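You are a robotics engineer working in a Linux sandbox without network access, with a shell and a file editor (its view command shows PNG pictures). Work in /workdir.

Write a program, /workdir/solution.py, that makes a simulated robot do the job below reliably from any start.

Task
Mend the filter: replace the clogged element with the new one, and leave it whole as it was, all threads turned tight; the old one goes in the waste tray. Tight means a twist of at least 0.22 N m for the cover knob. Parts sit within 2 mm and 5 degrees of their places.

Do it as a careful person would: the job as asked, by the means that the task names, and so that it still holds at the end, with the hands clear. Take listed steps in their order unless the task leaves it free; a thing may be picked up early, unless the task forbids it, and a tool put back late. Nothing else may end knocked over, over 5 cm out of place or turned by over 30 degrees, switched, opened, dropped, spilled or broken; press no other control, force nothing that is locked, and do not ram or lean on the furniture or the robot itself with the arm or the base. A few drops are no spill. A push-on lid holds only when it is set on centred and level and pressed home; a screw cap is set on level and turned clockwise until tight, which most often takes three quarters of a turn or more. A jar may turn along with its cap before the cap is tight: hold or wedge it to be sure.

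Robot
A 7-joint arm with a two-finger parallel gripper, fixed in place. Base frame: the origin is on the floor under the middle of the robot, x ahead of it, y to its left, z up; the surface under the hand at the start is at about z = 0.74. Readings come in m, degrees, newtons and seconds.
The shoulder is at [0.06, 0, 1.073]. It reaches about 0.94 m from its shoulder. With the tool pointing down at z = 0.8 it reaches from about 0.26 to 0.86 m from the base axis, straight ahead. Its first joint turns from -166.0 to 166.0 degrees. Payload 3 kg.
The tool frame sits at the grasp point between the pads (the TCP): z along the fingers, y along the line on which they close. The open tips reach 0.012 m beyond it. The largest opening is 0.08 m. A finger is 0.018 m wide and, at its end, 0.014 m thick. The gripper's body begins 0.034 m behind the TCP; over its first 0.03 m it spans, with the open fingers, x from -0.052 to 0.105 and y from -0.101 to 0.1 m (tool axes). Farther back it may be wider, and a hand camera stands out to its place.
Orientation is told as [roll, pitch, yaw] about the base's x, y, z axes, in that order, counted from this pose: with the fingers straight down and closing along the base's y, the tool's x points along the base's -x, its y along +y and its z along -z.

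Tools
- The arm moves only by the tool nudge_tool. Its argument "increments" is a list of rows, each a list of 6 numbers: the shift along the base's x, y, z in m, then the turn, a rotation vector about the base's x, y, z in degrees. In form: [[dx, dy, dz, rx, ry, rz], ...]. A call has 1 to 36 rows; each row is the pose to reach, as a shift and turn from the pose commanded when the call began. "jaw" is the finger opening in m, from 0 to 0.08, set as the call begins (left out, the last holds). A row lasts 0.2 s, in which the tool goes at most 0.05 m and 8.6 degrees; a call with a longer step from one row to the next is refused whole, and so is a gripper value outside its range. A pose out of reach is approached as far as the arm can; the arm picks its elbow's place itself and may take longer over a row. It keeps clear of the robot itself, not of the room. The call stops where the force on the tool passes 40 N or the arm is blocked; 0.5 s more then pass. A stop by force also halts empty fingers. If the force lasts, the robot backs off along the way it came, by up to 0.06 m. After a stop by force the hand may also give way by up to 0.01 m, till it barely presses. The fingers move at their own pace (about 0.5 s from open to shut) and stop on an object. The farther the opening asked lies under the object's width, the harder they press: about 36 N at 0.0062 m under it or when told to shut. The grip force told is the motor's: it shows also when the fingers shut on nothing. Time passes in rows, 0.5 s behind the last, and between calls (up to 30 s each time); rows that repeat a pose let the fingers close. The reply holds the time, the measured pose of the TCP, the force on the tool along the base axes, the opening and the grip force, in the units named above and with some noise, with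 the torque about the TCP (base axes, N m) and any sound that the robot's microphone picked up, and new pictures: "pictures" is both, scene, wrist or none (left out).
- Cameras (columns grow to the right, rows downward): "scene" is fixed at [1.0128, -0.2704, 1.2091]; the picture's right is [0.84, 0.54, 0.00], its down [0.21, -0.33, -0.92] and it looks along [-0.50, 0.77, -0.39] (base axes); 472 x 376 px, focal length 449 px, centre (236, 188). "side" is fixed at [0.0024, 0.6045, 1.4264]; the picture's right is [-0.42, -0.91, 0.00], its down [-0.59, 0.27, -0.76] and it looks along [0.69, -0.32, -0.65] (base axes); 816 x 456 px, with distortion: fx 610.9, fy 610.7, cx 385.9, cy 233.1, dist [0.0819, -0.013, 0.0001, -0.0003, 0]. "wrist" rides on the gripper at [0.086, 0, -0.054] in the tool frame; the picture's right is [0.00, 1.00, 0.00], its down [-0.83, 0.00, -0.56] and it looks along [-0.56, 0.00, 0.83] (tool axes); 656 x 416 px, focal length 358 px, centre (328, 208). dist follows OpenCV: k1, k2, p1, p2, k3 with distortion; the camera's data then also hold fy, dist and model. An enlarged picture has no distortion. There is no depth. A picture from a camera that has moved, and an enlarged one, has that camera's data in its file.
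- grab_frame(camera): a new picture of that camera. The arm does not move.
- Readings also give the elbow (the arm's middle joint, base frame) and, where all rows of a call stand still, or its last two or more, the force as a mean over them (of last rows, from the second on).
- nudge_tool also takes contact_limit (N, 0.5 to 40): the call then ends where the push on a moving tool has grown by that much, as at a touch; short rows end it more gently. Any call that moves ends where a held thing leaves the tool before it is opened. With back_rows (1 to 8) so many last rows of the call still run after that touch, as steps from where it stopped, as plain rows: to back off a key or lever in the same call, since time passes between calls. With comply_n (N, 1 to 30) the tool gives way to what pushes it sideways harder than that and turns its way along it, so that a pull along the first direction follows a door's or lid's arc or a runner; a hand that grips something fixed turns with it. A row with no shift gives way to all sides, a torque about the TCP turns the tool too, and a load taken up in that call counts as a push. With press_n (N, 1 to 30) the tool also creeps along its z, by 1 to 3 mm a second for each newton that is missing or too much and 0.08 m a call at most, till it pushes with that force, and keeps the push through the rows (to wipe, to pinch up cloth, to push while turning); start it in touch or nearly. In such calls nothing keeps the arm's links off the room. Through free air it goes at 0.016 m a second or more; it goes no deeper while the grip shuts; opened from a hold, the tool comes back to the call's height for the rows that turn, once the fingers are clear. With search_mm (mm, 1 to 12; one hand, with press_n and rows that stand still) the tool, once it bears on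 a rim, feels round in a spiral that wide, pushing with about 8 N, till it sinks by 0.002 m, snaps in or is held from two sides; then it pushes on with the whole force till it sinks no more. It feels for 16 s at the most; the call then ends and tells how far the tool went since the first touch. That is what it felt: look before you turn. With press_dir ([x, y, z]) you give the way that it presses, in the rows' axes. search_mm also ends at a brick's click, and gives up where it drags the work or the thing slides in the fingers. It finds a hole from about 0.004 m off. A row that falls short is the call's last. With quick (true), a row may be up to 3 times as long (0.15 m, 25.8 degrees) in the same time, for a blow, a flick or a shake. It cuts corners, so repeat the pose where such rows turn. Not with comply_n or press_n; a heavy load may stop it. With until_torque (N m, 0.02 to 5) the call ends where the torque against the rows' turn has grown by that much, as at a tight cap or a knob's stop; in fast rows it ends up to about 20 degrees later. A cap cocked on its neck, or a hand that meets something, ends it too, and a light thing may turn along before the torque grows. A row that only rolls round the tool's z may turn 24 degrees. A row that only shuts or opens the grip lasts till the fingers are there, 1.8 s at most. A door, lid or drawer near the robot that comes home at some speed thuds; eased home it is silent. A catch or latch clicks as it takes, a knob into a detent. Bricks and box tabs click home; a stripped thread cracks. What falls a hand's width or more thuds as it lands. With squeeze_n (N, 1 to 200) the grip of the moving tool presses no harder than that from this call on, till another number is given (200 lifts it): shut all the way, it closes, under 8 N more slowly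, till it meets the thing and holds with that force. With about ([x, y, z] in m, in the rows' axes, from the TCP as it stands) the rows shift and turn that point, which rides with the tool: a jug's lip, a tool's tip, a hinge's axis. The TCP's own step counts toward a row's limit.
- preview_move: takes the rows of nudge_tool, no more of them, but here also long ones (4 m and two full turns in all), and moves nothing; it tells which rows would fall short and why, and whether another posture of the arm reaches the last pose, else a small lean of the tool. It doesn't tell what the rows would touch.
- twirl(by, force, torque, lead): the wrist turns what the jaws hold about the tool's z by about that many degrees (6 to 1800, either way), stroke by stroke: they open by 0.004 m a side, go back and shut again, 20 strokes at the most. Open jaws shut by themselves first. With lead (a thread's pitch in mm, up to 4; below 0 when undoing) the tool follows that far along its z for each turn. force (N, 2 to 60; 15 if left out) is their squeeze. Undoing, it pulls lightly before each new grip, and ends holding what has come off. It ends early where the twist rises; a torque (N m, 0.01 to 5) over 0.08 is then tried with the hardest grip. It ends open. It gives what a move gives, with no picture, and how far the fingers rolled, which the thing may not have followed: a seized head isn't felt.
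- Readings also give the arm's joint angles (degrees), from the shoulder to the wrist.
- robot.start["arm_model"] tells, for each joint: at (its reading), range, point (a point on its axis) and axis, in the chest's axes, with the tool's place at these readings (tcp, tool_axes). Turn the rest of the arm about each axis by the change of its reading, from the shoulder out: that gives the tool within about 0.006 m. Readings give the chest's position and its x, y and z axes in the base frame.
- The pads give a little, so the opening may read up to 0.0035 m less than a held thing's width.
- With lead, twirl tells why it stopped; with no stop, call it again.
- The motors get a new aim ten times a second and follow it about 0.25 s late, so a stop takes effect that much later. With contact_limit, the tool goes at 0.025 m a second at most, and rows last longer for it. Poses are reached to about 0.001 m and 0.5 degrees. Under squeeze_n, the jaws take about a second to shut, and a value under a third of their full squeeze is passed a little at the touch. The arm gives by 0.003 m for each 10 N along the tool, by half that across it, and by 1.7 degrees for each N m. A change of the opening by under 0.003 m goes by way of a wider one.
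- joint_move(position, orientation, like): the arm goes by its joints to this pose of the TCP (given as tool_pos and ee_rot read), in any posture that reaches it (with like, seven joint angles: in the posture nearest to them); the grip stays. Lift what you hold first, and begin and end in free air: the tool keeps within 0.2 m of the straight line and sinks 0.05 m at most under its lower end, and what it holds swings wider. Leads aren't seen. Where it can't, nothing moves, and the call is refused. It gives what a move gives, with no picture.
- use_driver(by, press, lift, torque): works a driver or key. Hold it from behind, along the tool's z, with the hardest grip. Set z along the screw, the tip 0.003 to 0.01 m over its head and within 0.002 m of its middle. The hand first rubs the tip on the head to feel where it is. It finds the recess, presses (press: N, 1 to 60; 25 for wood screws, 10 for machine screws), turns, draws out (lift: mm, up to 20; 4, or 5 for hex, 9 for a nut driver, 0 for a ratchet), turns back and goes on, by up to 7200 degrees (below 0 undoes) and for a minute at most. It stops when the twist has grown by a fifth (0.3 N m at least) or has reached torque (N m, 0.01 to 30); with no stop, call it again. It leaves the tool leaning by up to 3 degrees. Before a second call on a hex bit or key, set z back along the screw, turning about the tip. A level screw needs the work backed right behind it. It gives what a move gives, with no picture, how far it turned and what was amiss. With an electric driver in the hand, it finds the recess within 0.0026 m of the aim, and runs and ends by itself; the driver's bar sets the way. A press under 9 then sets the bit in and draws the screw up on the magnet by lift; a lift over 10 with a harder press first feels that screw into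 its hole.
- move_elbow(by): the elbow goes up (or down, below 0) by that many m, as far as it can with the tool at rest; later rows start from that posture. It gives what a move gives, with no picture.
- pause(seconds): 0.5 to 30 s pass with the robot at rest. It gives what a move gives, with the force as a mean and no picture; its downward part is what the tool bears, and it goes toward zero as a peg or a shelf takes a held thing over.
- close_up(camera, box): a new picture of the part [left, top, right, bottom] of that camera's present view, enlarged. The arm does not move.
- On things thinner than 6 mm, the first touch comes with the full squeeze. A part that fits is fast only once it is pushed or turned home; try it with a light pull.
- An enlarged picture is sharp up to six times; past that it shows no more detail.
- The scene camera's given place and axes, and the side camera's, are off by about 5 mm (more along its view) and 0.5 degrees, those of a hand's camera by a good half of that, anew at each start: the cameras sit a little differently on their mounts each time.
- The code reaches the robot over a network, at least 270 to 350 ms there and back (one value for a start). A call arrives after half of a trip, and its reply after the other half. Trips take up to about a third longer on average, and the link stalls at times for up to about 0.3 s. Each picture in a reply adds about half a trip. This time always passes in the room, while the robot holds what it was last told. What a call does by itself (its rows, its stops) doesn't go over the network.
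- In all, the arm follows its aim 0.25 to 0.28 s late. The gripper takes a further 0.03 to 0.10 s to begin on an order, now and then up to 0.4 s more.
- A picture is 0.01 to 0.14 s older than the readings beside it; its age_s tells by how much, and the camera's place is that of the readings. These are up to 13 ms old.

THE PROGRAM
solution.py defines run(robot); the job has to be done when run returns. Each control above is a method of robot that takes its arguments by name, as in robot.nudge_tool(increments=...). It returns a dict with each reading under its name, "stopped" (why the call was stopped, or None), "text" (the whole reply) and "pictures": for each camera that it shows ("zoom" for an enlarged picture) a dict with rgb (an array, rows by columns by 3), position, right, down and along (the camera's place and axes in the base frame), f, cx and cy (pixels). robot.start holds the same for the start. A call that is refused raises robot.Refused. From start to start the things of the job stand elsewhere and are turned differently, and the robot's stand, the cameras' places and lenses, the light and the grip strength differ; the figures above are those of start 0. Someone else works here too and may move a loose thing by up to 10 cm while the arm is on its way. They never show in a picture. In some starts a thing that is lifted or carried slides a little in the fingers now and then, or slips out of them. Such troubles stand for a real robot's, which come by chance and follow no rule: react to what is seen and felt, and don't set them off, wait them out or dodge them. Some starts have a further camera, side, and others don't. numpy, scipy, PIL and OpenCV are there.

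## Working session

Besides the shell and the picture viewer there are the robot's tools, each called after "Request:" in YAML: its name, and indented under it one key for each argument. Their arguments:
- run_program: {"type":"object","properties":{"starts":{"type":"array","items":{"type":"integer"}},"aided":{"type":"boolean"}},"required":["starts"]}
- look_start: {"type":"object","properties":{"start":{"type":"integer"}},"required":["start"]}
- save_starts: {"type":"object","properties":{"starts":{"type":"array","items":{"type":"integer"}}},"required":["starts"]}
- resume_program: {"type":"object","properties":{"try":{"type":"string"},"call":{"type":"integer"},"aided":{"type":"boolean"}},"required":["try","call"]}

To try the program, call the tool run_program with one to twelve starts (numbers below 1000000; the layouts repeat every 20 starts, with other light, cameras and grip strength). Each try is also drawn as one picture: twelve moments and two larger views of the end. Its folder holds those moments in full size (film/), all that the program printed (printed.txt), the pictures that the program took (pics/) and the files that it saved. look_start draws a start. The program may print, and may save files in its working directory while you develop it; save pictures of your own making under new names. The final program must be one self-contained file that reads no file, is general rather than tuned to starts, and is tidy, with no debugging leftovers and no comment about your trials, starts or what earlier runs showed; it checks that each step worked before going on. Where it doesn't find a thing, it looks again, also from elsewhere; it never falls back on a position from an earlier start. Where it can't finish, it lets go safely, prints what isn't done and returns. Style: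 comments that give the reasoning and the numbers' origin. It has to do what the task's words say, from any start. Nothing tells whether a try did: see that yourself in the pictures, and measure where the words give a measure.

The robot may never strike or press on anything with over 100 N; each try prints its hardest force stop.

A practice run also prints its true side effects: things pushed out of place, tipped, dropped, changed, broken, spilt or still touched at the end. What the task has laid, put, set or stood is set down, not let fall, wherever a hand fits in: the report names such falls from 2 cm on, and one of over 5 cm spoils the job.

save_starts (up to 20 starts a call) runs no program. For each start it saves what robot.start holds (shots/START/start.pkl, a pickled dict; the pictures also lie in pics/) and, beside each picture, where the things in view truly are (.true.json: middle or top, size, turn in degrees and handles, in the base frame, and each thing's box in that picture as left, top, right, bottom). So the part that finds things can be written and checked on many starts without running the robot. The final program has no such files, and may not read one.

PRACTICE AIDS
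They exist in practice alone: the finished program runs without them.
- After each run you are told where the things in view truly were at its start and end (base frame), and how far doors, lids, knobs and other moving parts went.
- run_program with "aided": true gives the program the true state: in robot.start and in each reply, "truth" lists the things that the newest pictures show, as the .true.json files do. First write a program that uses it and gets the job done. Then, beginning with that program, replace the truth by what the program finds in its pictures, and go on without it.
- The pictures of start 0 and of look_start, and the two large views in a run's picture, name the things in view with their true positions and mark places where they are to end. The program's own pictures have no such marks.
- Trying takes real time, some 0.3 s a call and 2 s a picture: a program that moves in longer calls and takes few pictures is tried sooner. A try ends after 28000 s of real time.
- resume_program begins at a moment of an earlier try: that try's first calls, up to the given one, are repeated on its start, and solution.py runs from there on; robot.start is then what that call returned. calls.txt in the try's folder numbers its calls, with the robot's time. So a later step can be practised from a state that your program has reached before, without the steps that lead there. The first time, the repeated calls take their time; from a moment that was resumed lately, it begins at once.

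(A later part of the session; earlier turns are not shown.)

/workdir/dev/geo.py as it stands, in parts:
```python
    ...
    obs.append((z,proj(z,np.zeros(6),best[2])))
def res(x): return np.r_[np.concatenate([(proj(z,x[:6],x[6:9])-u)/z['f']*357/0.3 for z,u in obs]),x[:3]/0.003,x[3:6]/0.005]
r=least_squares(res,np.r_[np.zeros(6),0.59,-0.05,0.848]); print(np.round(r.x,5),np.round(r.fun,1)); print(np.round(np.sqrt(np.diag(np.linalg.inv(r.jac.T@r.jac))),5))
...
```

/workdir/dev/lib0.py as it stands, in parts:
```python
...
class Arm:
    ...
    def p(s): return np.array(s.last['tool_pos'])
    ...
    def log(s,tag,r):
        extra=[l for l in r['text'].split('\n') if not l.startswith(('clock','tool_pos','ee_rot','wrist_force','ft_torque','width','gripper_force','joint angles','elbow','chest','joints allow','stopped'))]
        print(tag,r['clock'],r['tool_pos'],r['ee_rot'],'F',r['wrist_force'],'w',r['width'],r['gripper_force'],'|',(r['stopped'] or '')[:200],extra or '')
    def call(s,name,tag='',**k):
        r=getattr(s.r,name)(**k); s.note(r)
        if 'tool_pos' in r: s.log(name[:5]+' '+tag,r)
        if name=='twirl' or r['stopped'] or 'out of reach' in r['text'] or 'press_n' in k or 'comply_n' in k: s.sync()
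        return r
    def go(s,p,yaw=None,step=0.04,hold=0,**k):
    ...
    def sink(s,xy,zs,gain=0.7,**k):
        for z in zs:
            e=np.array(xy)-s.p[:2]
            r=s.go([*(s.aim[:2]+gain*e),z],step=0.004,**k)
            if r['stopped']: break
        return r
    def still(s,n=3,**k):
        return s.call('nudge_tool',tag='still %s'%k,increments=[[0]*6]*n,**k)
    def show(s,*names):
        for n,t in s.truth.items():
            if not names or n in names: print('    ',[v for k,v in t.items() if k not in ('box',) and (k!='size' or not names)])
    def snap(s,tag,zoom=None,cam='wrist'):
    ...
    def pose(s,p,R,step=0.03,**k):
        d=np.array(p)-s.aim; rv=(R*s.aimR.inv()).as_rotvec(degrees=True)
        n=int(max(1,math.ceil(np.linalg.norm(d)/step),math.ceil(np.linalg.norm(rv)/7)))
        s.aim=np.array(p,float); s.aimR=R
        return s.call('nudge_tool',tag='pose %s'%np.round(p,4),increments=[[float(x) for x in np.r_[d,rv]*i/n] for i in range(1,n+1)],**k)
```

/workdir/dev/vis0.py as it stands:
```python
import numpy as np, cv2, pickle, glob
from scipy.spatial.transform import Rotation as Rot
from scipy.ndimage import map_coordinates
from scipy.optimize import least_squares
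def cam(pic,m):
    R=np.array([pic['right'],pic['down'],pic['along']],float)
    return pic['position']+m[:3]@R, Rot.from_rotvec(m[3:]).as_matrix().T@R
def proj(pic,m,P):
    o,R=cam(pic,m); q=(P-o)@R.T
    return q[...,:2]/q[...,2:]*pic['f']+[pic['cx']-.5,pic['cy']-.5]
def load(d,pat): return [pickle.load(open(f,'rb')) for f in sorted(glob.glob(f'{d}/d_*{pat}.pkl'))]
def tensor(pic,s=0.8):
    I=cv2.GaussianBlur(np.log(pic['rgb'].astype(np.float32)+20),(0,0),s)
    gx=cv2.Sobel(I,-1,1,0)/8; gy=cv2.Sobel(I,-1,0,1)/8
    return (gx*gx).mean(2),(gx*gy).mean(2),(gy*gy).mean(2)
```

```bash
cd /workdir; sed -i 's/x\[:3\]\/0.003,x\[3:6\]\/0.005\]/x[:3]\/0.003,x[3:6]\/0.005,(x[8]-0.8475)\/0.0001]/' dev/geo.py; python3 dev/geo.py | tail -5; cat > dev/hough.py <<'E'
import sys; sys.path.insert(0,'/workdir/dev')
from vis0 import *
import matplotlib
D='/workdir/runs/010_start1'; m=np.load('/tmp/m1.npy')
def hough(ds,c,zs,rs):
    H=np.zeros((len(zs),len(rs)))
    for d in ds:
        z=d['zoom']; J=tensor(z,1.0); o,R=cam(z,m); az=np.arctan2(o[1]-c[1],o[0]-c[0])
        ph=az+np.linspace(-1.9,1.9,60)
        Z,Rr,Ph=np.meshgrid(zs,rs,ph,indexing='ij')
        P=np.stack([c[0]+Rr*np.cos(Ph),c[1]+Rr*np.sin(Ph),c[2]+Z],-1); T=np.stack([-np.sin(Ph),np.cos(Ph),0*Ph],-1)
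        u=proj(z,m,P); t=proj(z,m,P+T*1e-4)-u; t/=np.linalg.norm(t,axis=-1,keepdims=True)
        j=[map_coordinates(a,[u[...,1],u[...,0]],order=1) for a in J]
        e=j[0]*t[...,1]**2-2*j[1]*t[...,0]*t[...,1]+j[2]*t[...,0]**2; f=j[0]+j[2]-e
        g=np.sqrt(np.maximum(e-3*f,0)); H+=(g/(g+0.02)).mean(-1)
    return H/len(ds)
from scipy.ndimage import maximum_filter
def peaks(name,H,zs,rs,n=16):
    pk=np.argwhere((H==maximum_filter(H,5))); pk=sorted(pk,key=lambda p:-H[tuple(p)])[:n]
    print(name,[(round(float(rs[j])*1000,1),round(float(zs[i])*1000,1),round(float(H[i,j]),2)) for i,j in sorted(pk,key=lambda p:(p[0],p[1]))])
zs=np.arange(-0.003,0.052,0.0002); rs=np.arange(0.002,0.035,0.0002)
cal=load(D,'cal')
peaks('cover',hough(cal+load(D,'cover_on'),[0.59,-0.05,0.77],zs,rs),zs,rs)
peaks('cover',hough(load(D,'cover_on'),[0.59,-0.05,0.77],zs,rs),zs,rs)
peaks('knob',hough(cal,[0.59,-0.05,0.818],zs[:180],rs[:90]),zs,rs,10)
peaks('old',hough(load(D,'old_on'),[0.59,-0.05,0.754],zs,rs),zs,rs)
peaks('new',hough(load(D,'new_up')[-1:],[0.473,0.144,0.74],zs,rs[:110]),zs,rs,10)
E
sed -i '/import matplotlib/d' dev/hough.py; python3 dev/hough.py
```

```text
[ 6.3000e-04 -2.8800e-03  3.4400e-03  5.5000e-03 -3.1700e-03  6.0000e-04
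  5.8992e-01 -4.9530e-02  8.4750e-01] [-0.1 -0.2  0.6  0.5 -0.3  0.5  0.9 -0.7 -1.1 -0.5  0.4  1.5 -0.4 -1.1
  0.2 -1.   1.1  1.1 -0.6  0.1  0. ]
[2.30e-04 2.00e-04 3.80e-04 1.37e-03 1.61e-03 1.87e-03 6.00e-05 7.00e-05
 1.00e-04]
cover [(31.8, -0.8, 0.55), (32.0, 0.6, 0.57), (29.6, 1.6, 0.65), (29.8, 2.4, 0.64), (31.4, 7.0, 0.47), (31.4, 7.8, 0.47), (29.6, 32.8, 0.52), (30.0, 35.8, 0.6), (29.6, 38.6, 0.68), (27.6, 40.6, 0.46), (14.0, 42.8, 0.51), (14.4, 44.0, 0.52), (14.6, 45.2, 0.5), (14.6, 48.2, 0.5), (13.4, 49.2, 0.45), (14.4, 50.2, 0.48)]
cover [(32.2, 1.6, 0.6), (29.6, 1.8, 0.62), (29.8, 2.4, 0.62), (30.0, 3.8, 0.62), (29.8, 33.2, 0.61), (30.2, 34.2, 0.61), (29.8, 36.2, 0.6), (29.6, 38.6, 0.77), (14.2, 43.6, 0.58), (14.2, 44.2, 0.58), (2.6, 46.0, 0.81), (3.6, 47.6, 0.73), (4.8, 47.6, 0.79), (14.0, 47.6, 0.69), (5.4, 48.6, 0.85), (4.6, 49.2, 0.8)]
knob [(14.6, -2.8, 0.49), (12.4, -0.2, 0.44), (14.8, 0.4, 0.49), (14.6, 2.4, 0.5), (15.2, 3.4, 0.47), (14.6, 4.6, 0.47), (15.8, 7.2, 0.45), (18.0, 11.6, 0.61), (4.4, 29.6, 0.81), (18.0, 29.6, 0.51)]
old [(24.6, 12.0, 0.78), (25.4, 14.4, 0.78), (25.6, 15.2, 0.78), (23.4, 16.6, 0.75), (26.0, 16.6, 0.77), (29.8, 17.2, 0.81), (25.8, 18.0, 0.75), (24.2, 19.0, 0.77), (21.6, 20.2, 0.79), (22.2, 21.4, 0.83), (25.0, 21.6, 0.78), (22.2, 22.4, 0.83), (25.8, 23.4, 0.84), (22.8, 24.4, 0.8), (22.8, 25.0, 0.8), (26.2, 25.2, 0.8)]
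new [(19.2, -1.2, 0.7), (19.6, 0.6, 0.75), (20.0, 2.0, 0.75), (20.2, 3.4, 0.76), (20.8, 5.6, 0.65), (20.6, 6.6, 0.63), (20.2, 43.0, 0.78), (9.6, 43.8, 0.74), (10.0, 44.8, 0.78), (11.2, 47.6, 0.71)]
```

```bash
mkdir -p /workdir/src; cd /workdir; cat > src/a_head.py <<'E'
"""Replace the clogged element of a coolant filter.

The leaflet gives the build: element over the centre stud, cover over the
element, knob screwed onto the stud.  So: undo the knob, put knob and cover
aside, stand the old element in the tray, and build up again with the new one.

All four loose parts are bodies of revolution, so one edge model finds them on
the bench, on the stud and between the fingers.  Every part is looked at again
just before the fingers shut and just before it is fitted, because it may have
been moved or may have slid.  A dropped part is searched for, and stood up
again if it lies.  Lengths are in m, forces in N, angles in degrees.
"""
import math
from collections import namedtuple
from functools import cached_property

import cv2
import numpy as np
from scipy.ndimage import map_coordinates
from scipy.optimize import least_squares
from scipy.spatial.transform import Rotation

MM = 0.001
UP = np.array([0.0, 0.0, 1.0])

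# The middle of a part and the direction from its foot to its top.
Pose = namedtuple("Pose", "mid axis")


def unit(v):
    return v / np.maximum(np.linalg.norm(v, axis=-1, keepdims=True), 1e-9)


def heading(yaw):
    return np.array([math.cos(math.radians(yaw)), math.sin(math.radians(yaw)), 0.0])


def bearing(v):
    return math.degrees(math.atan2(v[1], v[0]))


def wrap(angle):
    return (angle + 180) % 360 - 180


def tilt(axis):
    return math.degrees(math.acos(np.clip(axis[2], -1, 1)))


def at_height(p, z):
    return np.array([p[0], p[1], z])


def apart(p, q):
    """Level distance between two points."""
    return math.hypot(p[0] - q[0], p[1] - q[1])


def grid(*axes):
    return np.stack(np.meshgrid(*axes, indexing="ij"), -1).reshape(-1, len(axes))


E
cat > src/b_parts.py <<'E'
# ---------------------------------------------------------------- the parts

class Part:
    """A body of revolution, given in mm as (radius, height above its foot).

    outer and bore are its profile, rings the circles that show as edges and
    walls (radius, from, to) the cylinders whose sides show as its outline.
    """

    def __init__(self, name, colour, outer, bore, rings, walls, grip_at=0.0):
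        self.name, self.colour = name, colour
        self.outer, self.bore = np.array(outer) * MM, np.array(bore) * MM
        self.rings, self.walls = np.array(rings) * MM, np.array(walls) * MM
        self.radius, self.height = self.outer.max(0)
        self.grip_at = grip_at * MM         # height of the TCP over the foot

    def edges(self, out, above, spacing):
        """Edge points and their tangents, as an eye at (out, 0, above) sees
        them.  The origin is the part's middle, z its axis."""
        points, tangents = [], []
        for r, z in self.rings:
            a = np.linspace(0, 2 * np.pi, max(12, int(2 * np.pi * r / spacing)), endpoint=False)
            points.append(np.c_[r * np.cos(a), r * np.sin(a), z + 0 * a])
            tangents.append(np.c_[-np.sin(a), np.cos(a), 0 * a])
        for r, low, high in self.walls[self.walls[:, 0] < out]:
            z = np.arange(low + spacing / 2, high, spacing)
            for a in (math.acos(r / out), -math.acos(r / out)):
                points.append(np.c_[r * math.cos(a) + 0 * z, r * math.sin(a) + 0 * z, z])
                tangents.append(np.tile(UP, (len(z), 1)))
        points, tangents = np.vstack(points), np.vstack(tangents)
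        # A point is hidden if its line of sight runs through the material.
        sight = unit([out, 0, above + self.height / 2] - points)
        probe = points[:, None] + sight[:, None] * np.geomspace(1.5 * MM, 0.07, 24)[:, None]
        r, z = np.hypot(probe[..., 0], probe[..., 1]), probe[..., 2]
        solid = ((r < np.interp(z, *self.outer.T[::-1], left=0, right=0) - 0.1 * MM)
                 & (r > np.interp(z, *self.bore.T[::-1]) + 0.1 * MM))
        seen = ~solid.any(1)
        return points[seen] - UP * self.height / 2, tangents[seen]

    def depth(self, axis):
        """How far the part's lowest point lies under its middle."""
        c = np.asarray(axis)[..., 2:]
        r, z = self.outer.T
        return (r * np.sqrt(np.maximum(1 - c * c, 0)) - (z - self.height / 2) * c).max(-1)

    def standing(self, xy, z):
        return Pose(at_height(xy, z + self.height / 2), UP)


def element(name, colour):
    return Part(name, colour,
                outer=[(19.2, 0), (20, 0.8), (20, 45.2), (19.2, 46)],
                bore=[(11.5, 0), (9.5, 2), (9.5, 44), (11.5, 46)],
                rings=[(19.8, 0.5), (20, 4), (20, 42), (19.8, 45.5), (9.5, 2), (9.5, 44)],
                walls=[(19.7, 0, 46)], grip_at=41)


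# The sizes were measured in enlarged pictures of the parts.
OLD, NEW = element("clogged element", "dark"), element("new element", "pleated")
COVER = Part("cover", "metal",
             outer=[(30, 0), (30, 38.5), (28.5, 40), (14, 40.01), (14, 47), (13, 48)],
             bore=[(27, 0), (27, 36), (4.5, 36.01), (4.5, 47), (5.5, 48)],
             rings=[(30, 0), (27, 0), (30, 34), (30, 38.5), (14, 40), (14, 47), (4.5, 47)],
             walls=[(30, 0, 38.5), (14, 40, 47)], grip_at=38)
KNOB = Part("knob", "red",
            outer=[(12, 0), (12, 11), (18, 11.01), (18, 29), (17, 30)],
            bore=[(5, 0), (4, 1), (4, 29), (5, 30)],
            rings=[(12, 0), (4, 1), (17.8, 11), (17.8, 29.5), (4, 29)],
            walls=[(12, 0, 11), (17.8, 11, 29)], grip_at=23)


E
cat > src/c_vision.py <<'E'
# ------------------------------------------------------------------- seeing

class View:
    """One picture.  mount is the camera's error of place and turn, in its own
    axes; hidden are clouds of points (the fingers) that block the view."""

    def __init__(self, picture, mount=np.zeros(6), hidden=()):
        self.picture, self.rgb = picture, picture["rgb"].astype(np.float32)
        self.f = picture["f"]
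        self.centre = np.array([picture["cx"], picture["cy"]]) - 0.5
        self.hidden = hidden
        self.remount(mount)

    def remount(self, mount):
        given = unit(np.array([self.picture[k] for k in ("right", "down", "along")], float))
        self.eye = self.picture["position"] + mount[:3] @ given
        self.axes = Rotation.from_rotvec(-mount[3:]).as_matrix() @ given
        return self

    def project(self, points):
        q = (points - self.eye) @ self.axes.T
        return q[..., :2] / np.maximum(q[..., 2:], 0.01) * self.f + self.centre

    def on_plane(self, pixels, z):
        """Where the pixels' lines of sight meet the level z."""
        xy = (np.asarray(pixels, float) - self.centre) / self.f
        rays = xy @ self.axes[:2] + self.axes[2]
        return self.eye + rays * (z - self.eye[2]) / np.minimum(rays[..., 2:], -1e-3)

    def pixel_size(self, point):
        return max((point - self.eye) @ self.axes[2], 0.01) / self.f

    def sample(self, image, pixels, order=0):
        return map_coordinates(image, [pixels[..., 1], pixels[..., 0]], order=order)

    def cover_up(self, mask, points, value):
        hull = cv2.convexHull(np.round(self.project(points)).astype(np.int32))
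        cv2.fillConvexPoly(mask, hull, value)

    @cached_property
    def clear(self):
        """1 where the picture shows the room and not the fingers."""
        mask = np.ones(self.rgb.shape[:2], np.float32)
        for points in self.hidden:
            self.cover_up(mask, points, 0)
        return cv2.erode(mask, np.ones((5, 5)), borderValue=0)

    @cached_property
    def colours(self):
        """Masks by colour.  Most of any picture is grey bench or wall, so the
        median takes out the colour cast and the brightness."""
        smooth = cv2.GaussianBlur(self.rgb, (0, 0), 0.8) + 2
        plain = smooth[np.ptp(smooth, axis=2) < 0.3 * smooth.max(2)]
        r, g, b = np.moveaxis(smooth / np.median(plain, axis=0), 2, 0)
        top, low = np.maximum(np.maximum(r, g), b), np.minimum(np.minimum(r, g), b)
        warm = g > 1.6 * b
        masks = {"red": (r > 1.9 * g) & ~warm & (r > 0.3),
                 "orange": (r > 1.55 * g) & warm & (r > 0.6),
                 "yellow": (r > 0.95 * g) & (r < 1.55 * g) & warm & (g > 0.15),
                 "green": (g > 1.25 * r) & (g > 1.05 * b) & (g > 0.2),
                 "paper": (low > 1.25) & (top < 1.35 * low),
                 "metal": (top < 1.45 * low) & (low > 0.35)}
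        masks["dark"] = (top < 0.6) & ~masks["green"] & ~masks["yellow"] & ~masks["red"]
        masks["pleated"] = masks["dark"] | masks["yellow"]
        return {name: mask.astype(np.float32) * self.clear for name, mask in masks.items()}

    @cached_property
    def gradients(self):
        """Structure tensor of the log picture, so that shade does not weaken
        an edge: its sum, and the two parts that turn with twice the angle."""
        image = cv2.GaussianBlur(np.log(self.rgb + 20), (0, 0), 0.8)
        gx, gy = cv2.Sobel(image, -1, 1, 0) / 8, cv2.Sobel(image, -1, 0, 1) / 8
        xx, yy, xy = (gx * gx).mean(2), (gy * gy).mean(2), (gx * gy).mean(2)
        return xx + yy, xx - yy, 2 * xy

    @cached_property
    def faint(self):
        """The weakest slope that counts as an edge: well over the grain."""
        return max(0.010, 2.5 * float(np.sqrt(np.median(self.gradients[0]))))

    @cached_property
    def edge_map(self):
        """0..1 per pixel on thinned edges, and their normals' doubled angle."""
        total, c, s = self.gradients
        slope, doubled = np.sqrt(total), np.arctan2(s, c)
        v, u = np.indices(total.shape, dtype=np.float32)
        du, dv = np.cos(doubled / 2), np.sin(doubled / 2)
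        ridge = self.clear > 0
        for side in (1, -1):
            ridge &= slope >= cv2.remap(slope, u + side * du, v + side * dv, cv2.INTER_LINEAR)
        return ridge * np.clip(slope / self.faint - 0.5, 0, 1), doubled

    def near_edges(self, slack):
        """For 12 directions: is such an edge within slack pixels?"""
        strength, doubled = self.edge_map
        disc = cv2.getStructuringElement(cv2.MORPH_ELLIPSE, (2 * slack + 1,) * 2)
        along = [strength * (np.cos(doubled - k * np.pi / 6) > 0.8) for k in range(12)]
        return np.stack([cv2.GaussianBlur(cv2.dilate(a.astype(np.float32), disc), (0, 0), slack / 2)
                         for a in along])

    def edge_offsets(self, pixels, normals, reach):
        """From each pixel along its normal to the likeliest edge of that
        direction: the offset in pixels, and a weight (0 with no edge)."""
        steps = np.arange(-reach - 1, reach + 1.01, 0.5)
        line = pixels[:, None] + normals[:, None] * steps[:, None]
        total, c, s = (self.sample(g, line, 1) for g in self.gradients)
        nx, ny = normals[:, :1], normals[:, 1:]
        across = (total + c * (nx * nx - ny * ny) + 2 * s * nx * ny) / 2
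        slope = np.sqrt(np.maximum(across, 0))
        before, here, after = slope[:, :-2], slope[:, 1:-1], slope[:, 2:]
        peak = (here >= before) & (here > after) & (across > 0.8 * total)[:, 1:-1]
        offset = steps[1:-1] + 0.25 * (before - after) / np.minimum(before - 2 * here + after, -1e-9)
        weight = peak * np.clip(here / self.faint - 0.5, 0, 1) * (abs(offset) <= reach)
        weight = weight * self.sample(self.clear, line[:, 1:-1])
        best = (weight * here ** 0.25 * np.exp(-(offset / reach) ** 2)).argmax(1)
        rows = np.arange(len(best))
        return np.where(weight[rows, best] > 0, offset[rows, best], 0), weight[rows, best]


def facing_eye(mid, axis, eye):
    """The part's axes with x towards the eye, and the eye's x and z in them."""
    above = np.sum((eye - mid) * axis, -1)
    level = eye - mid - above[..., None] * axis + 1e-7
    x = unit(level)
    return np.stack([x, np.cross(axis, x), axis + 0 * x], -2), np.linalg.norm(level, axis=-1), above


def outline(part, pose, view):
    """Edge points in the part's own axes, their pixels and their normals."""
    axes, out, above = facing_eye(*pose, view.eye)
    local, tangents = part.edges(out, above, 1.5 * MM)
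    points = pose.mid + local @ axes
    pixels = view.project(points)
    way = unit(view.project(points + MM * tangents @ axes) - pixels)
    return local, pixels, np.c_[-way[:, 1], way[:, 0]]


def support(part, pose, view):
    """How well a pose explains a picture: the share of its outline that is in
    view, the share of that which lies on edges, the share of the right colour."""
    _, pixels, normals = outline(part, pose, view)
    shown = view.sample(view.clear, pixels) > 0
    if shown.sum() < 20:
        return 0.0, 0.0, 0.0
    reach = max(1.3, 0.5 * MM / view.pixel_size(pose.mid))
    edges = view.edge_offsets(pixels[shown], normals[shown], reach)[1].mean()
    inside = np.zeros_like(view.clear)
    cv2.fillConvexPoly(inside, cv2.convexHull(pixels.astype(np.int32)), 1)
    inside *= view.clear
    share = {k: float((view.colours[k] * inside).sum() / inside.sum()) for k in (part.colour, "yellow")}
    # Both elements have black ends; only the new one shows yellow pleats.
    if part is NEW and share["yellow"] < 0.04 or part is OLD and share["yellow"] > 0.04:
        return shown.mean(), edges, 0.0
    return shown.mean(), edges, share[part.colour]


def quality(part, pose, views):
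    """0..1, from the worst of the views: over GOOD, the part is there."""
    scores = [support(part, pose, view) for view in views]
    return min(min(1, shown / 0.5) * edges * min(1, colour / 0.7) for shown, edges, colour in scores)


def refine(part, pose, views, shifts, turns=(), slack=3 * MM):
    """Slide the model onto the pictures' edges.  shifts and turns are the
    ways it may move, each as long as it is likely to (m, radians)."""
    moves = np.array([[*v, 0, 0, 0] for v in shifts] + [[0, 0, 0, *v] for v in turns], float)

    def moved(x):
        change = x @ moves
        return Pose(pose.mid + change[:3], unit(pose.axis + np.cross(change[3:], pose.axis)))

    def misfit(x, matches):
        trial, errors = moved(x), [2 * x]
        for view, local, targets, normals, weight in matches:
            pixels = view.project(trial.mid + local @ facing_eye(*trial, view.eye)[0])
            errors.append(np.sum((pixels - targets) * normals, 1) * weight)
        return np.concatenate(errors)

    x = np.zeros(len(moves))
    for narrowing in (1, 0.7, 0.5, 0.35, 0.25, 0.2):
        matches = []
        for view in views:
            reach = max(1.5, slack * narrowing / view.pixel_size(pose.mid))
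            local, pixels, normals = outline(part, moved(x), view)
            offset, weight = view.edge_offsets(pixels, normals, reach)
            matches.append((view, local, pixels + normals * offset[:, None], normals, weight * 3 / reach))
        x = least_squares(misfit, x, args=(matches,), loss="cauchy", max_nfev=6).x
    return moved(x)


def rank(part, mids, axes, view, slack, keep):
    """The best few of many poses, none of them close to a better one."""
    size = view.pixel_size(mids.mean(0))
    near = view.near_edges(max(1, round(slack / size)))
    frames, out, above = facing_eye(mids, axes, view.eye)
    # Poses seen under the same angle (in steps of 10 degrees) share an outline.
    angle = np.round(np.degrees(np.arctan2(above, out)) / 10)
    scores = np.zeros(len(mids))
    for a in np.unique(angle):
        group = np.flatnonzero(angle == a)
        local, tangents = part.edges(np.median(out[group]), np.median(above[group]), 5 * MM)
        for some in np.array_split(group, len(group) // 2000 + 1):
            points = mids[some, None] + local @ frames[some]
            pixels = view.project(points)
            way = view.project(points + MM * tangents @ frames[some]) - pixels
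            k = np.round(np.arctan2(way[..., 0], -way[..., 1]) * 12 / np.pi).astype(int) % 12
            u, v = (np.clip(np.round(pixels[..., i]).astype(int), 0, near.shape[2 - i] - 1) for i in (0, 1))
            shown = view.clear[v, u]
            scores[some] = (near[k, v, u] * shown).sum(1) / np.maximum(shown.sum(1), 0.5 * len(local))
    best = []
    while len(best) < keep and scores.max() > 0:
        i = scores.argmax()
        best.append(Pose(mids[i], axes[i]))
        scores[(np.linalg.norm(mids - mids[i], axis=1) < 3 * slack) & (axes @ axes[i] > 0.9)] = 0
    return best


E
cat > dev/t1.py <<'E'
import sys,pickle,glob; 
exec(''.join(open(f'/workdir/src/{f}.py').read() for f in ['a_head','b_parts','c_vision']))
def load(d,pat): return [pickle.load(open(f,'rb')) for f in sorted(glob.glob(f'{d}/d_*{pat}.pkl'))]
def draw(part,pose,view,scale=2,half=None):
    im=cv2.resize(np.clip(view.rgb*1.4,0,255).astype(np.uint8)[:,:,::-1],None,fx=scale,fy=scale,interpolation=cv2.INTER_CUBIC)
    _,px,n=outline(part,pose,view); off,w=view.edge_offsets(px,n,max(1.3,0.5*MM/view.pixel_size(pose.mid)))
    for p,k in zip(px,w): cv2.circle(im,tuple(int(round(x)) for x in (p+.5)*scale-.5),1,(0,255,0) if k>0.3 else (255,0,255),-1)
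    c=(px.max(0)+px.min(0))/2*scale; h=int(np.ptp(px,axis=0).max()*scale*0.58)
    return cv2.resize(cv2.getRectSubPix(im,(2*h,2*h),tuple(map(float,c))),(half or 480,)*2,interpolation=cv2.INTER_AREA)
def sheet(ims,nc,f='/tmp/a.png'):
    ims=list(ims)
    while len(ims)%nc: ims.append(ims[0]*0)
    cv2.imwrite(f,np.vstack([np.hstack(ims[i:i+nc]) for i in range(0,len(ims),nc)]))
E
cat > dev/t2.py <<'E'
exec(open('/workdir/dev/t1.py').read())
D='/workdir/runs/010_start1'; m=np.load('/tmp/m1.npy'); ims=[]
X,Y,Z=np.eye(3)
for tag,i,key,part,xy,z in [('cal',6,'zoom',KNOB,(0.5899,-0.0495),0.818),('cal',6,'zoom',COVER,(0.5899,-0.0495),0.77),('cover_up',1,'zoom',COVER,None,0.74),('new_up',0,'zoom',NEW,(0.473,0.144),0.74),('cover_open',0,'pic',COVER,(0.5899,-0.0495),0.77),('knob_open',0,'pic',KNOB,(0.5899,-0.0495),0.818),('new_held',0,'pic',NEW,(0.473,0.144),0.74),('old_on',0,'zoom',OLD,(0.5899,-0.0495),0.754)]:
    d=load(D,tag)[i]; v=View(d[key],m); xy=xy or d['truth']['filter cover']['centre']
    p0=part.standing(xy,z); p=refine(part,p0,[v],[X*.003,Y*.003],slack=0.0015)
    print(tag,np.round((p.mid-p0.mid)*1000,2),np.round(support(part,p,v),2),round(v.faint,4)); ims.append(draw(part,p,v))
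sheet(ims,4)
E
python3 dev/t2.py
```

```text
cal [-0.08  0.04  0.  ] [0.82 0.68 0.87] 0.0119
cal [0.97 0.03 0.  ] [1.   0.8  0.92] 0.0119
cover_up [0.41 0.27 0.  ] [1.   0.75 1.  ] 0.01
new_up [-0.46  0.27  0.  ] [1.   0.79 0.97] 0.01
cover_open [1.08 0.05 0.  ] [0.96 0.84 0.98] 0.0136
knob_open [-0.15 -0.02  0.  ] [0.64 0.62 0.84] 0.0136
new_held [-0.58 -0.12  0.  ] [0.87 0.55 1.  ] 0.0107
old_on [0.25 0.03 0.  ] [1.   0.69 0.77] 0.0173
```

View /tmp/a.png

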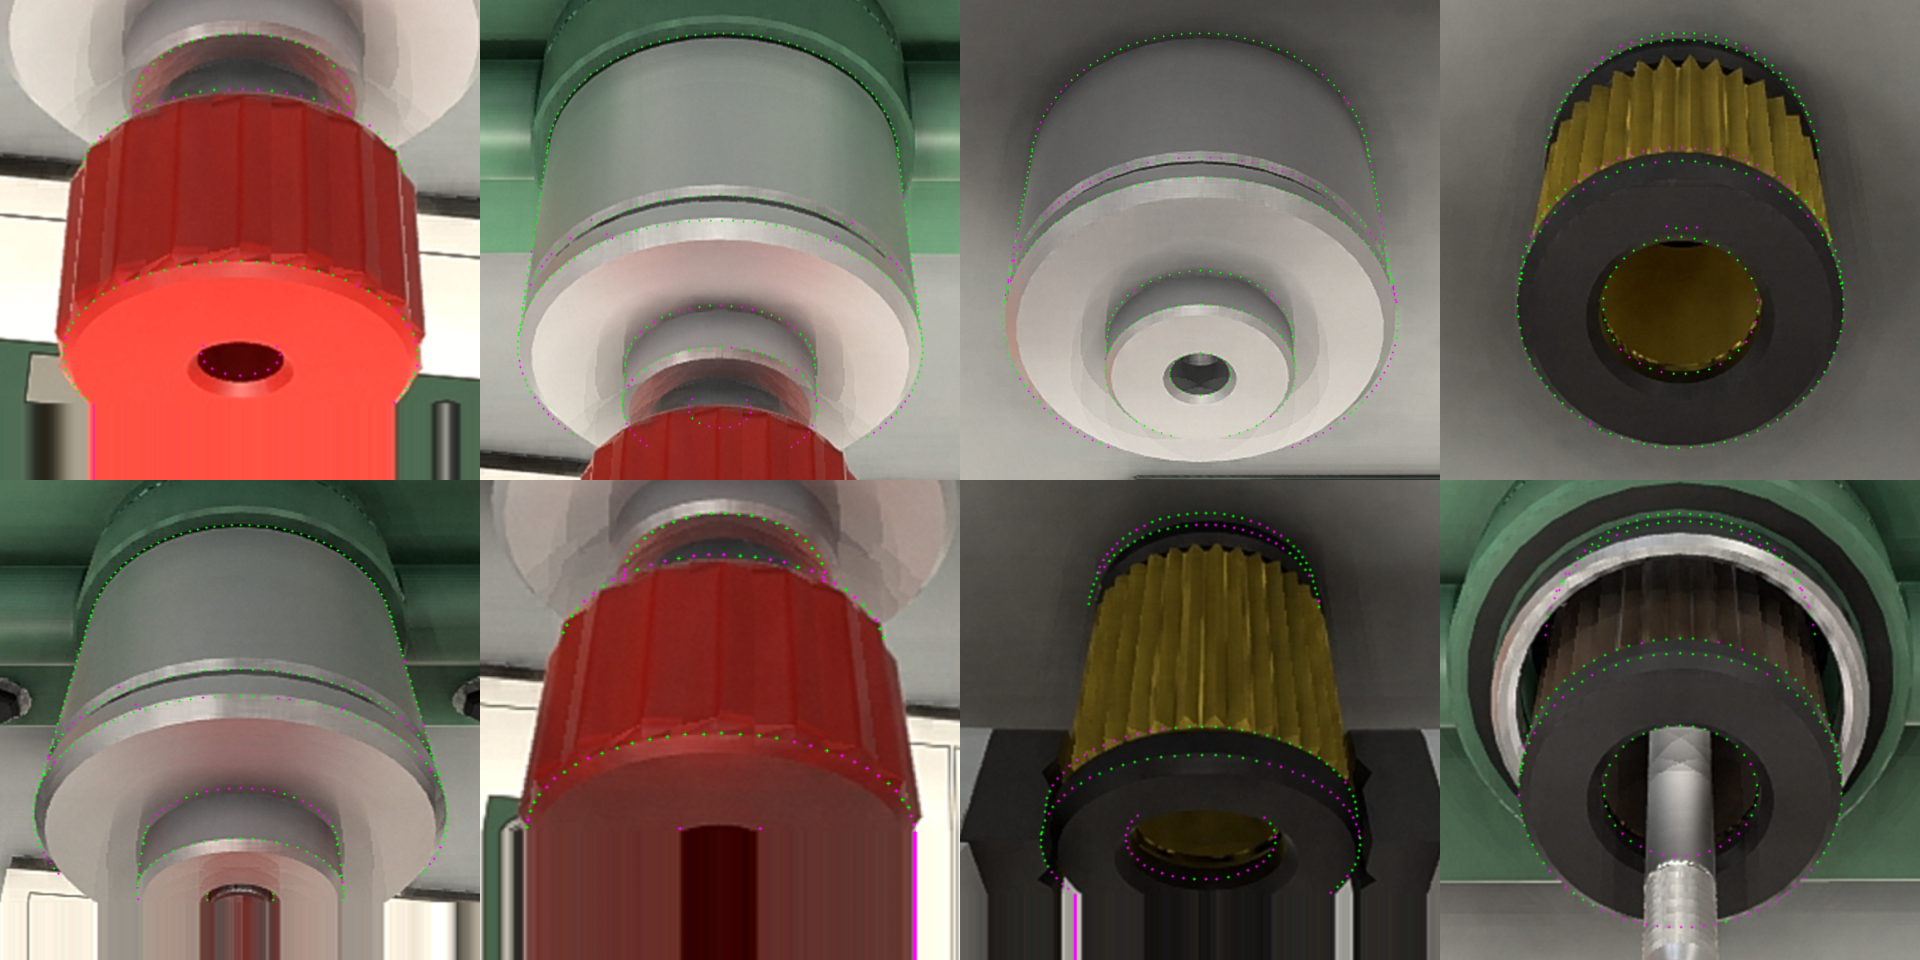

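```bash
cd /workdir; cat dev/lib0.py - > solution.py <<'E'
def run(robot):
    a=Arm(robot)
    T=lambda n: np.array(a.truth[n]['centre'])
    c=T('cover knob')[:2]; yaw=0
    n=np.array([1.,0]); t=np.array([0,1.])
    Rt=lambda y,p: Rot.from_euler('yz',[p,y],degrees=True)
    def look(tag,P,dist,y,pitch,off=-8):
        R=Rt(y,pitch); al=np.radians(34.2+off); d=R.apply([np.sin(al),0,-np.cos(al)])
        a.pose(np.array(P)-d*dist-R.apply([-0.086,0,0.054]),R); a.snap(tag,zoom=P)
    def views(tag,P):
        for y,p,d in [(0,-15,0.2),(0,-45,0.21),(0,-15,0.2),(70,0,0.19),(0,25,0.18),(-70,0,0.19),(0,0,0.19)]: look(tag,P,d,y,p)
    a.go([*(c-0.05*n),1.06],yaw,jaw=0.08); a.snap('survey')
    views('cal',[*c,0.815]); a.go([*c,0.95],80); look('cal',[*c,0.815],0.19,160,0); a.go([*c,0.95],80)
    a.go([*c,0.90],yaw); a.sink(c,[0.86,0.84]); a.snap('knob_open')
    for i in range(6):
        r=a.call('twirl',by=-1800,force=30,lead=-1.25)
        if r['stopped']: break
    a.go([*c,0.875],step=0.005); a.go([*c,0.875],yaw); a.snap('knob_held')
    def park(name,k,z):
        a.go([*k,a.aim[2]],yaw); a.go([*k,z+0.02]); a.snap(name+'_held'); a.go([*k,z-0.015],contact_limit=3,step=0.003); a.still(3,jaw=0.08); a.go([*k,0.9])
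    kk=c-0.13*n+0.08*t; kc=c-0.13*n-0.08*t
    park('knob',kk,0.763); look('knob_up',[*kk,0.755],0.25,0,-25,0); a.go([*kk,0.92],yaw)
    views('cover_on',[*c,0.80])
    a.go([*c,0.90],yaw); a.sink(c,[0.85,0.83,0.808]); a.snap('cover_open'); a.still(5,jaw=0,squeeze_n=30); a.snap('cover_seated')
    a.go([*c,0.89],step=0.005); a.snap('cover_held'); park('cover',kc,0.778)
    views('old_on',[*c,0.79]); a.go([*c,0.90],yaw)
    e=T('new element')[:2]; views('new_up',[*e,0.775]); a.go([*e,0.92],yaw)
    # lean probes
    q=c-0.1*n+0.3*t
    for y,p in [(0,-20),(0,-30),(0,-40),(90,45),(90,55),(90,65)]:
        a.pose([*q,0.86],Rt(y,0)); a.pose([*q,0.86],Rt(y,p)); a.pose([*q,0.80],Rt(y,p)); print('PROBE',y,p)
        a.pose([*q,0.745],Rt(y,p),step=0.002,contact_limit=3); print('   ',a.last['joint angles'],a.last['ft_torque']); a.snap('probe',cam='scene'); a.go([*q,0.86]); a.pose([*q,0.86],Rt(y,0))
    # lay the parts down
    for name,tag,z in [('cover knob','knob',0.76),('filter cover','cover',0.775),('new element','new',0.77)]:
        k=T(name)[:2]
        a.pose([*k,0.9],Rt(0,0)); a.pose([*k,0.85],Rt(0,-20)); a.pose([*k,z],Rt(0,-20),step=0.01); a.still(5,jaw=0,squeeze_n=30); a.snap(tag+'_heldtilt'); a.go([*k,0.85]); a.pose([*k,0.85],Rt(90,0)); a.pose([*k,0.85],Rt(90,50)); a.snap(tag+'_heldtilt')
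        a.go([*k,0.80]); a.go([*k,0.75],step=0.002,contact_limit=3); a.still(4,jaw=0.08); a.go([*k,0.88]); a.pose([*k,0.9],Rt(90,0)); a.snap(tag+'_fell'); a.show(name)
        for y in (90,10,-70): look(tag+'_lying',T(name),0.22,y,0)
        a.show(name)
    a.go([*(c-0.15*n),1.02],yaw); a.snap('all'); a.snap('all',cam='scene')
E
```

```text
(no output)
```

Request:
run_program:
  starts: [3]
  aided: true

```text
start 3: the program ran to its end; ended at 575 s after 245 calls; force stops 0; side effects: none; picture: runs/011_start3/film.png
truly, at the start (base frame, m): new element middle [0.574, 0.167, 0.763], turned 96.0 degrees; filter cover middle [0.59, -0.05, 0.794], turned -90.0 degrees; cover knob middle [0.59, -0.05, 0.833], turned -90.0 degrees; waste tray inside top [0.66, -0.381, 0.744], turned -59.0 degrees
truly, at the end (base frame, m): new element middle [0.576, 0.163, 0.76], turned 179.0 degrees; filter cover middle [0.452, -0.134, 0.77], turned -3.0 degrees; cover knob middle [0.455, 0.031, 0.758], turned -179.0 degrees; clogged element middle [0.59, -0.05, 0.777], turned -90.0 degrees; waste tray inside top [0.66, -0.381, 0.744], turned -59.0 degrees
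34] 524.4 [0.4409, -0.1357, 0.9131] [-0.1, 0.2, 10.1] F [-0.7, -0.4, -0.2] w 0.08 0.0 |  
nudge pose [ 0.4482 -0.1235  0.9134] 528.7 [0.4486, -0.1239, 0.9131] [0.0, -0.2, -69.9] F [0.7, -0.6, -0.8] w 0.08 0.1 |  
     ['filter cover', [0.452, -0.134, 0.77], -3.0, 90, [0.734, 0.806]]
nudge pose [0.574 0.167 0.9  ] 533.0 [0.5741, 0.1669, 0.8991] [-0.1, 0.0, 0.1] F [-0.9, 0.7, 0.2] w 0.08 0.1 |  
nudge pose [0.574 0.167 0.85 ] 534.5 [0.5747, 0.1664, 0.85] [0.1, -19.8, 0.1] F [0.4, 0.4, 0.0] w 0.08 0.0 |  
nudge pose [0.574 0.167 0.77 ] 537.0 [0.5737, 0.1674, 0.7697] [0.1, -20.0, 0.1] F [0.4, -0.8, 0.4] w 0.08 0.0 |  
nudge still {'jaw': 0, 'squeeze_n': 30} 539.3 [0.5737, 0.1674, 0.7697] [0.1, -20.0, 0.1] F [0.4, -0.9, 0.8] w 0.0395 30.3 |  ['mean force: [0.07, 0.05, 0.07]']
nudge go [0.574 0.167 0.85 ] 541.0 [0.5728, 0.1668, 0.8493] [0.1, -19.9, 0.2] F [0.4, 1.0, -0.5] w 0.0395 29.3 |  
nudge pose [0.574 0.167 0.85 ] 544.7 [0.5745, 0.1666, 0.8495] [0.2, 0.0, 89.9] F [0.4, -0.4, 0.8] w 0.0395 29.4 |  
nudge pose [0.574 0.167 0.85 ] 547.2 [0.5743, 0.1669, 0.8493] [0.3, 50.3, 90.1] F [0.2, 0.1, -0.3] w 0.0395 30.4 |  
nudge go [0.574 0.167 0.8  ] 549.0 [0.5747, 0.1674, 0.7991] [0.3, 50.1, 90.1] F [0.3, 0.3, -1.0] w 0.0395 30.6 |  
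nudge go [0.574 0.167 0.75 ] 553.5 [0.574, 0.1669, 0.7684] [0.4, 50.1, 90.1] F [0.5, -0.1, 0.5] w 0.0395 30.1 | stopped in row 19: the force on the tool changed by as much as was asked; the commanded pose now lies on the row's line, as far along as the tool got 
nudge still {'jaw': 0.08} 555.4 [0.574, 0.1669, 0.7684] [0.4, 50.1, 90.1] F [-0.6, -0.9, 0.8] w 0.0793 0.1 |  ['mean force: [-0.05, -0.01, 0.15]']
nudge go [0.574 0.167 0.88 ] 556.9 [0.5736, 0.1671, 0.8798] [0.4, 49.9, 90.2] F [-0.2, 0.0, -0.7] w 0.0793 0.0 |  
nudge pose [0.574 0.167 0.9  ] 559.4 [0.5736, 0.167, 0.8995] [-0.4, 0.1, 90.1] F [-0.7, -0.1, 0.9] w 0.0793 0.2 |  
     ['new element', [0.576, 0.163, 0.76], 179.0, 90, [0.735, 0.785]]
nudge pose [0.576  0.1519 0.9034] 561.0 [0.575, 0.1521, 0.9031] [-0.4, 0.1, 90.2] F [-0.7, 0.1, 0.8] w 0.0793 0.1 |  
nudge pose [0.565  0.1611 0.9034] 565.4 [0.5652, 0.161, 0.9033] [-0.4, -0.1, 10.0] F [-0.7, 0.1, -0.3] w 0.0793 0.1 |  
nudge pose [0.5722 0.1735 0.9034] 569.9 [0.5714, 0.1731, 0.9031] [-0.3, -0.2, -70.1] F [0.3, -0.5, -0.2] w 0.0793 0.1 |  
     ['new element', [0.576, 0.163, 0.76], 179.0, 90, [0.735, 0.785]]
nudge go [ 0.44 -0.05  1.02] 574.0 [0.4393, -0.0494, 1.0196] [-0.1, 0.1, 0.2] F [0.4, -0.4, 0.2] w 0.0793 0.0 |
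```

```bash
cd /workdir; d=$(ls -dt runs/* | head -1); echo $d; grep -E "twirl|left the|out of reach" $d/printed.txt | cut -c1-250;  grep -A2 PROBE $d/printed.txt | cut -c1-150; grep "^     \['" $d/printed.txt
```

```text
runs/011_start3
twirl  115.9 [0.5901, -0.0498, 0.8434] [0.4, 0.3, -129.5] F [-0.4, 0.7, 0.8] w 0.0545 0.0 |  ['mean force: [0.22, 0.17, 0.11]', 'fingers rolled: -950.0', 'strokes: 6']
twirl  190.3 [0.5899, -0.0501, 0.8462] [-0.7, 0.6, -129.4] F [-1.3, 0.0, -0.2] w 0.0545 0.0 |  ['mean force: [-0.04, 0.03, 0.25]', 'fingers rolled: -900.0', 'strokes: 6']
twirl  221.2 [0.5905, -0.0503, 0.8529] [0.0, 0.0, -139.3] F [-0.4, -0.4, -1.1] w 0.0356 30.2 | it has come off its thread and is still held ['fingers rolled: -350.0', 'strokes: 3']
PROBE 0 -20
nudge pose [0.49  0.25  0.745] 368.9 [0.4909, 0.2503, 0.7547] [-0.1, -19.8, 0.0] F [0.1, 0.2, 0.0] w 0.08 0.0 | stopped in row 26: the force on the to
    [-70.9, -68.9, 119.3, 132.9, 104.0, 36.3, -26.9] [0.01, 0.02, -0.01]
--
PROBE 0 -30
nudge pose [0.49  0.25  0.745] 382.4 [0.4895, 0.2505, 0.7552] [0.2, -30.0, 0.1] F [0.0, -0.2, 0.1] w 0.08 0.0 | stopped in row 25: the force on the to
    [-66.3, -74.0, 120.9, 133.4, 118.5, 29.4, -32.6] [0.01, 0.0, 0.01]
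--
PROBE 0 -40
nudge pose [0.49  0.25  0.745] 395.7 [0.4899, 0.25, 0.7641] [0.2, -40.1, 0.0] F [0.1, -0.9, 0.1] w 0.08 0.0 | stopped in row 20: the force on the tool
    [-61.3, -80.4, 121.4, 133.2, 131.3, 24.0, -36.2] [0.0, 0.0, -0.04]
--
PROBE 90 45
nudge pose [0.49  0.25  0.745] 412.6 [0.49, 0.2494, 0.7553] [-0.4, 44.9, 89.7] F [0.0, 0.3, 0.4] w 0.08 0.1 | stopped in row 25: the force on the tool
    [-78.9, -74.5, 118.6, 112.0, 33.7, 64.3, -69.3] [-0.04, 0.02, 0.01]
--
PROBE 90 55
nudge pose [0.49  0.25  0.745] 427.4 [0.49, 0.2506, 0.7564] [-0.1, 54.8, 90.2] F [0.5, 1.2, 0.4] w 0.08 0.0 | stopped in row 24: the force on the tool
    [-79.4, -79.0, 118.6, 106.0, 27.0, 71.7, -65.3] [0.01, 0.02, 0.0]
--
PROBE 90 65
nudge pose [0.49  0.25  0.745] 441.8 [0.4895, 0.2497, 0.7681] [0.8, 65.1, 90.6] F [-0.2, -0.2, -0.6] w 0.08 0.0 | stopped in row 19: the force on the 
    [-80.2, -82.7, 118.2, 100.3, 20.4, 80.1, -63.0] [-0.02, -0.02, 0.01]
     ['cover knob', [0.455, 0.031, 0.758], -179.0, 90, [0.736, 0.781]]
     ['cover knob', [0.455, 0.031, 0.758], -179.0, 90, [0.736, 0.781]]
     ['filter cover', [0.452, -0.134, 0.77], -3.0, 90, [0.734, 0.806]]
     ['filter cover', [0.452, -0.134, 0.77], -3.0, 90, [0.734, 0.806]]
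     ['new element', [0.576, 0.163, 0.76], 179.0, 90, [0.735, 0.785]]
     ['new element', [0.576, 0.163, 0.76], 179.0, 90, [0.735, 0.785]]
```

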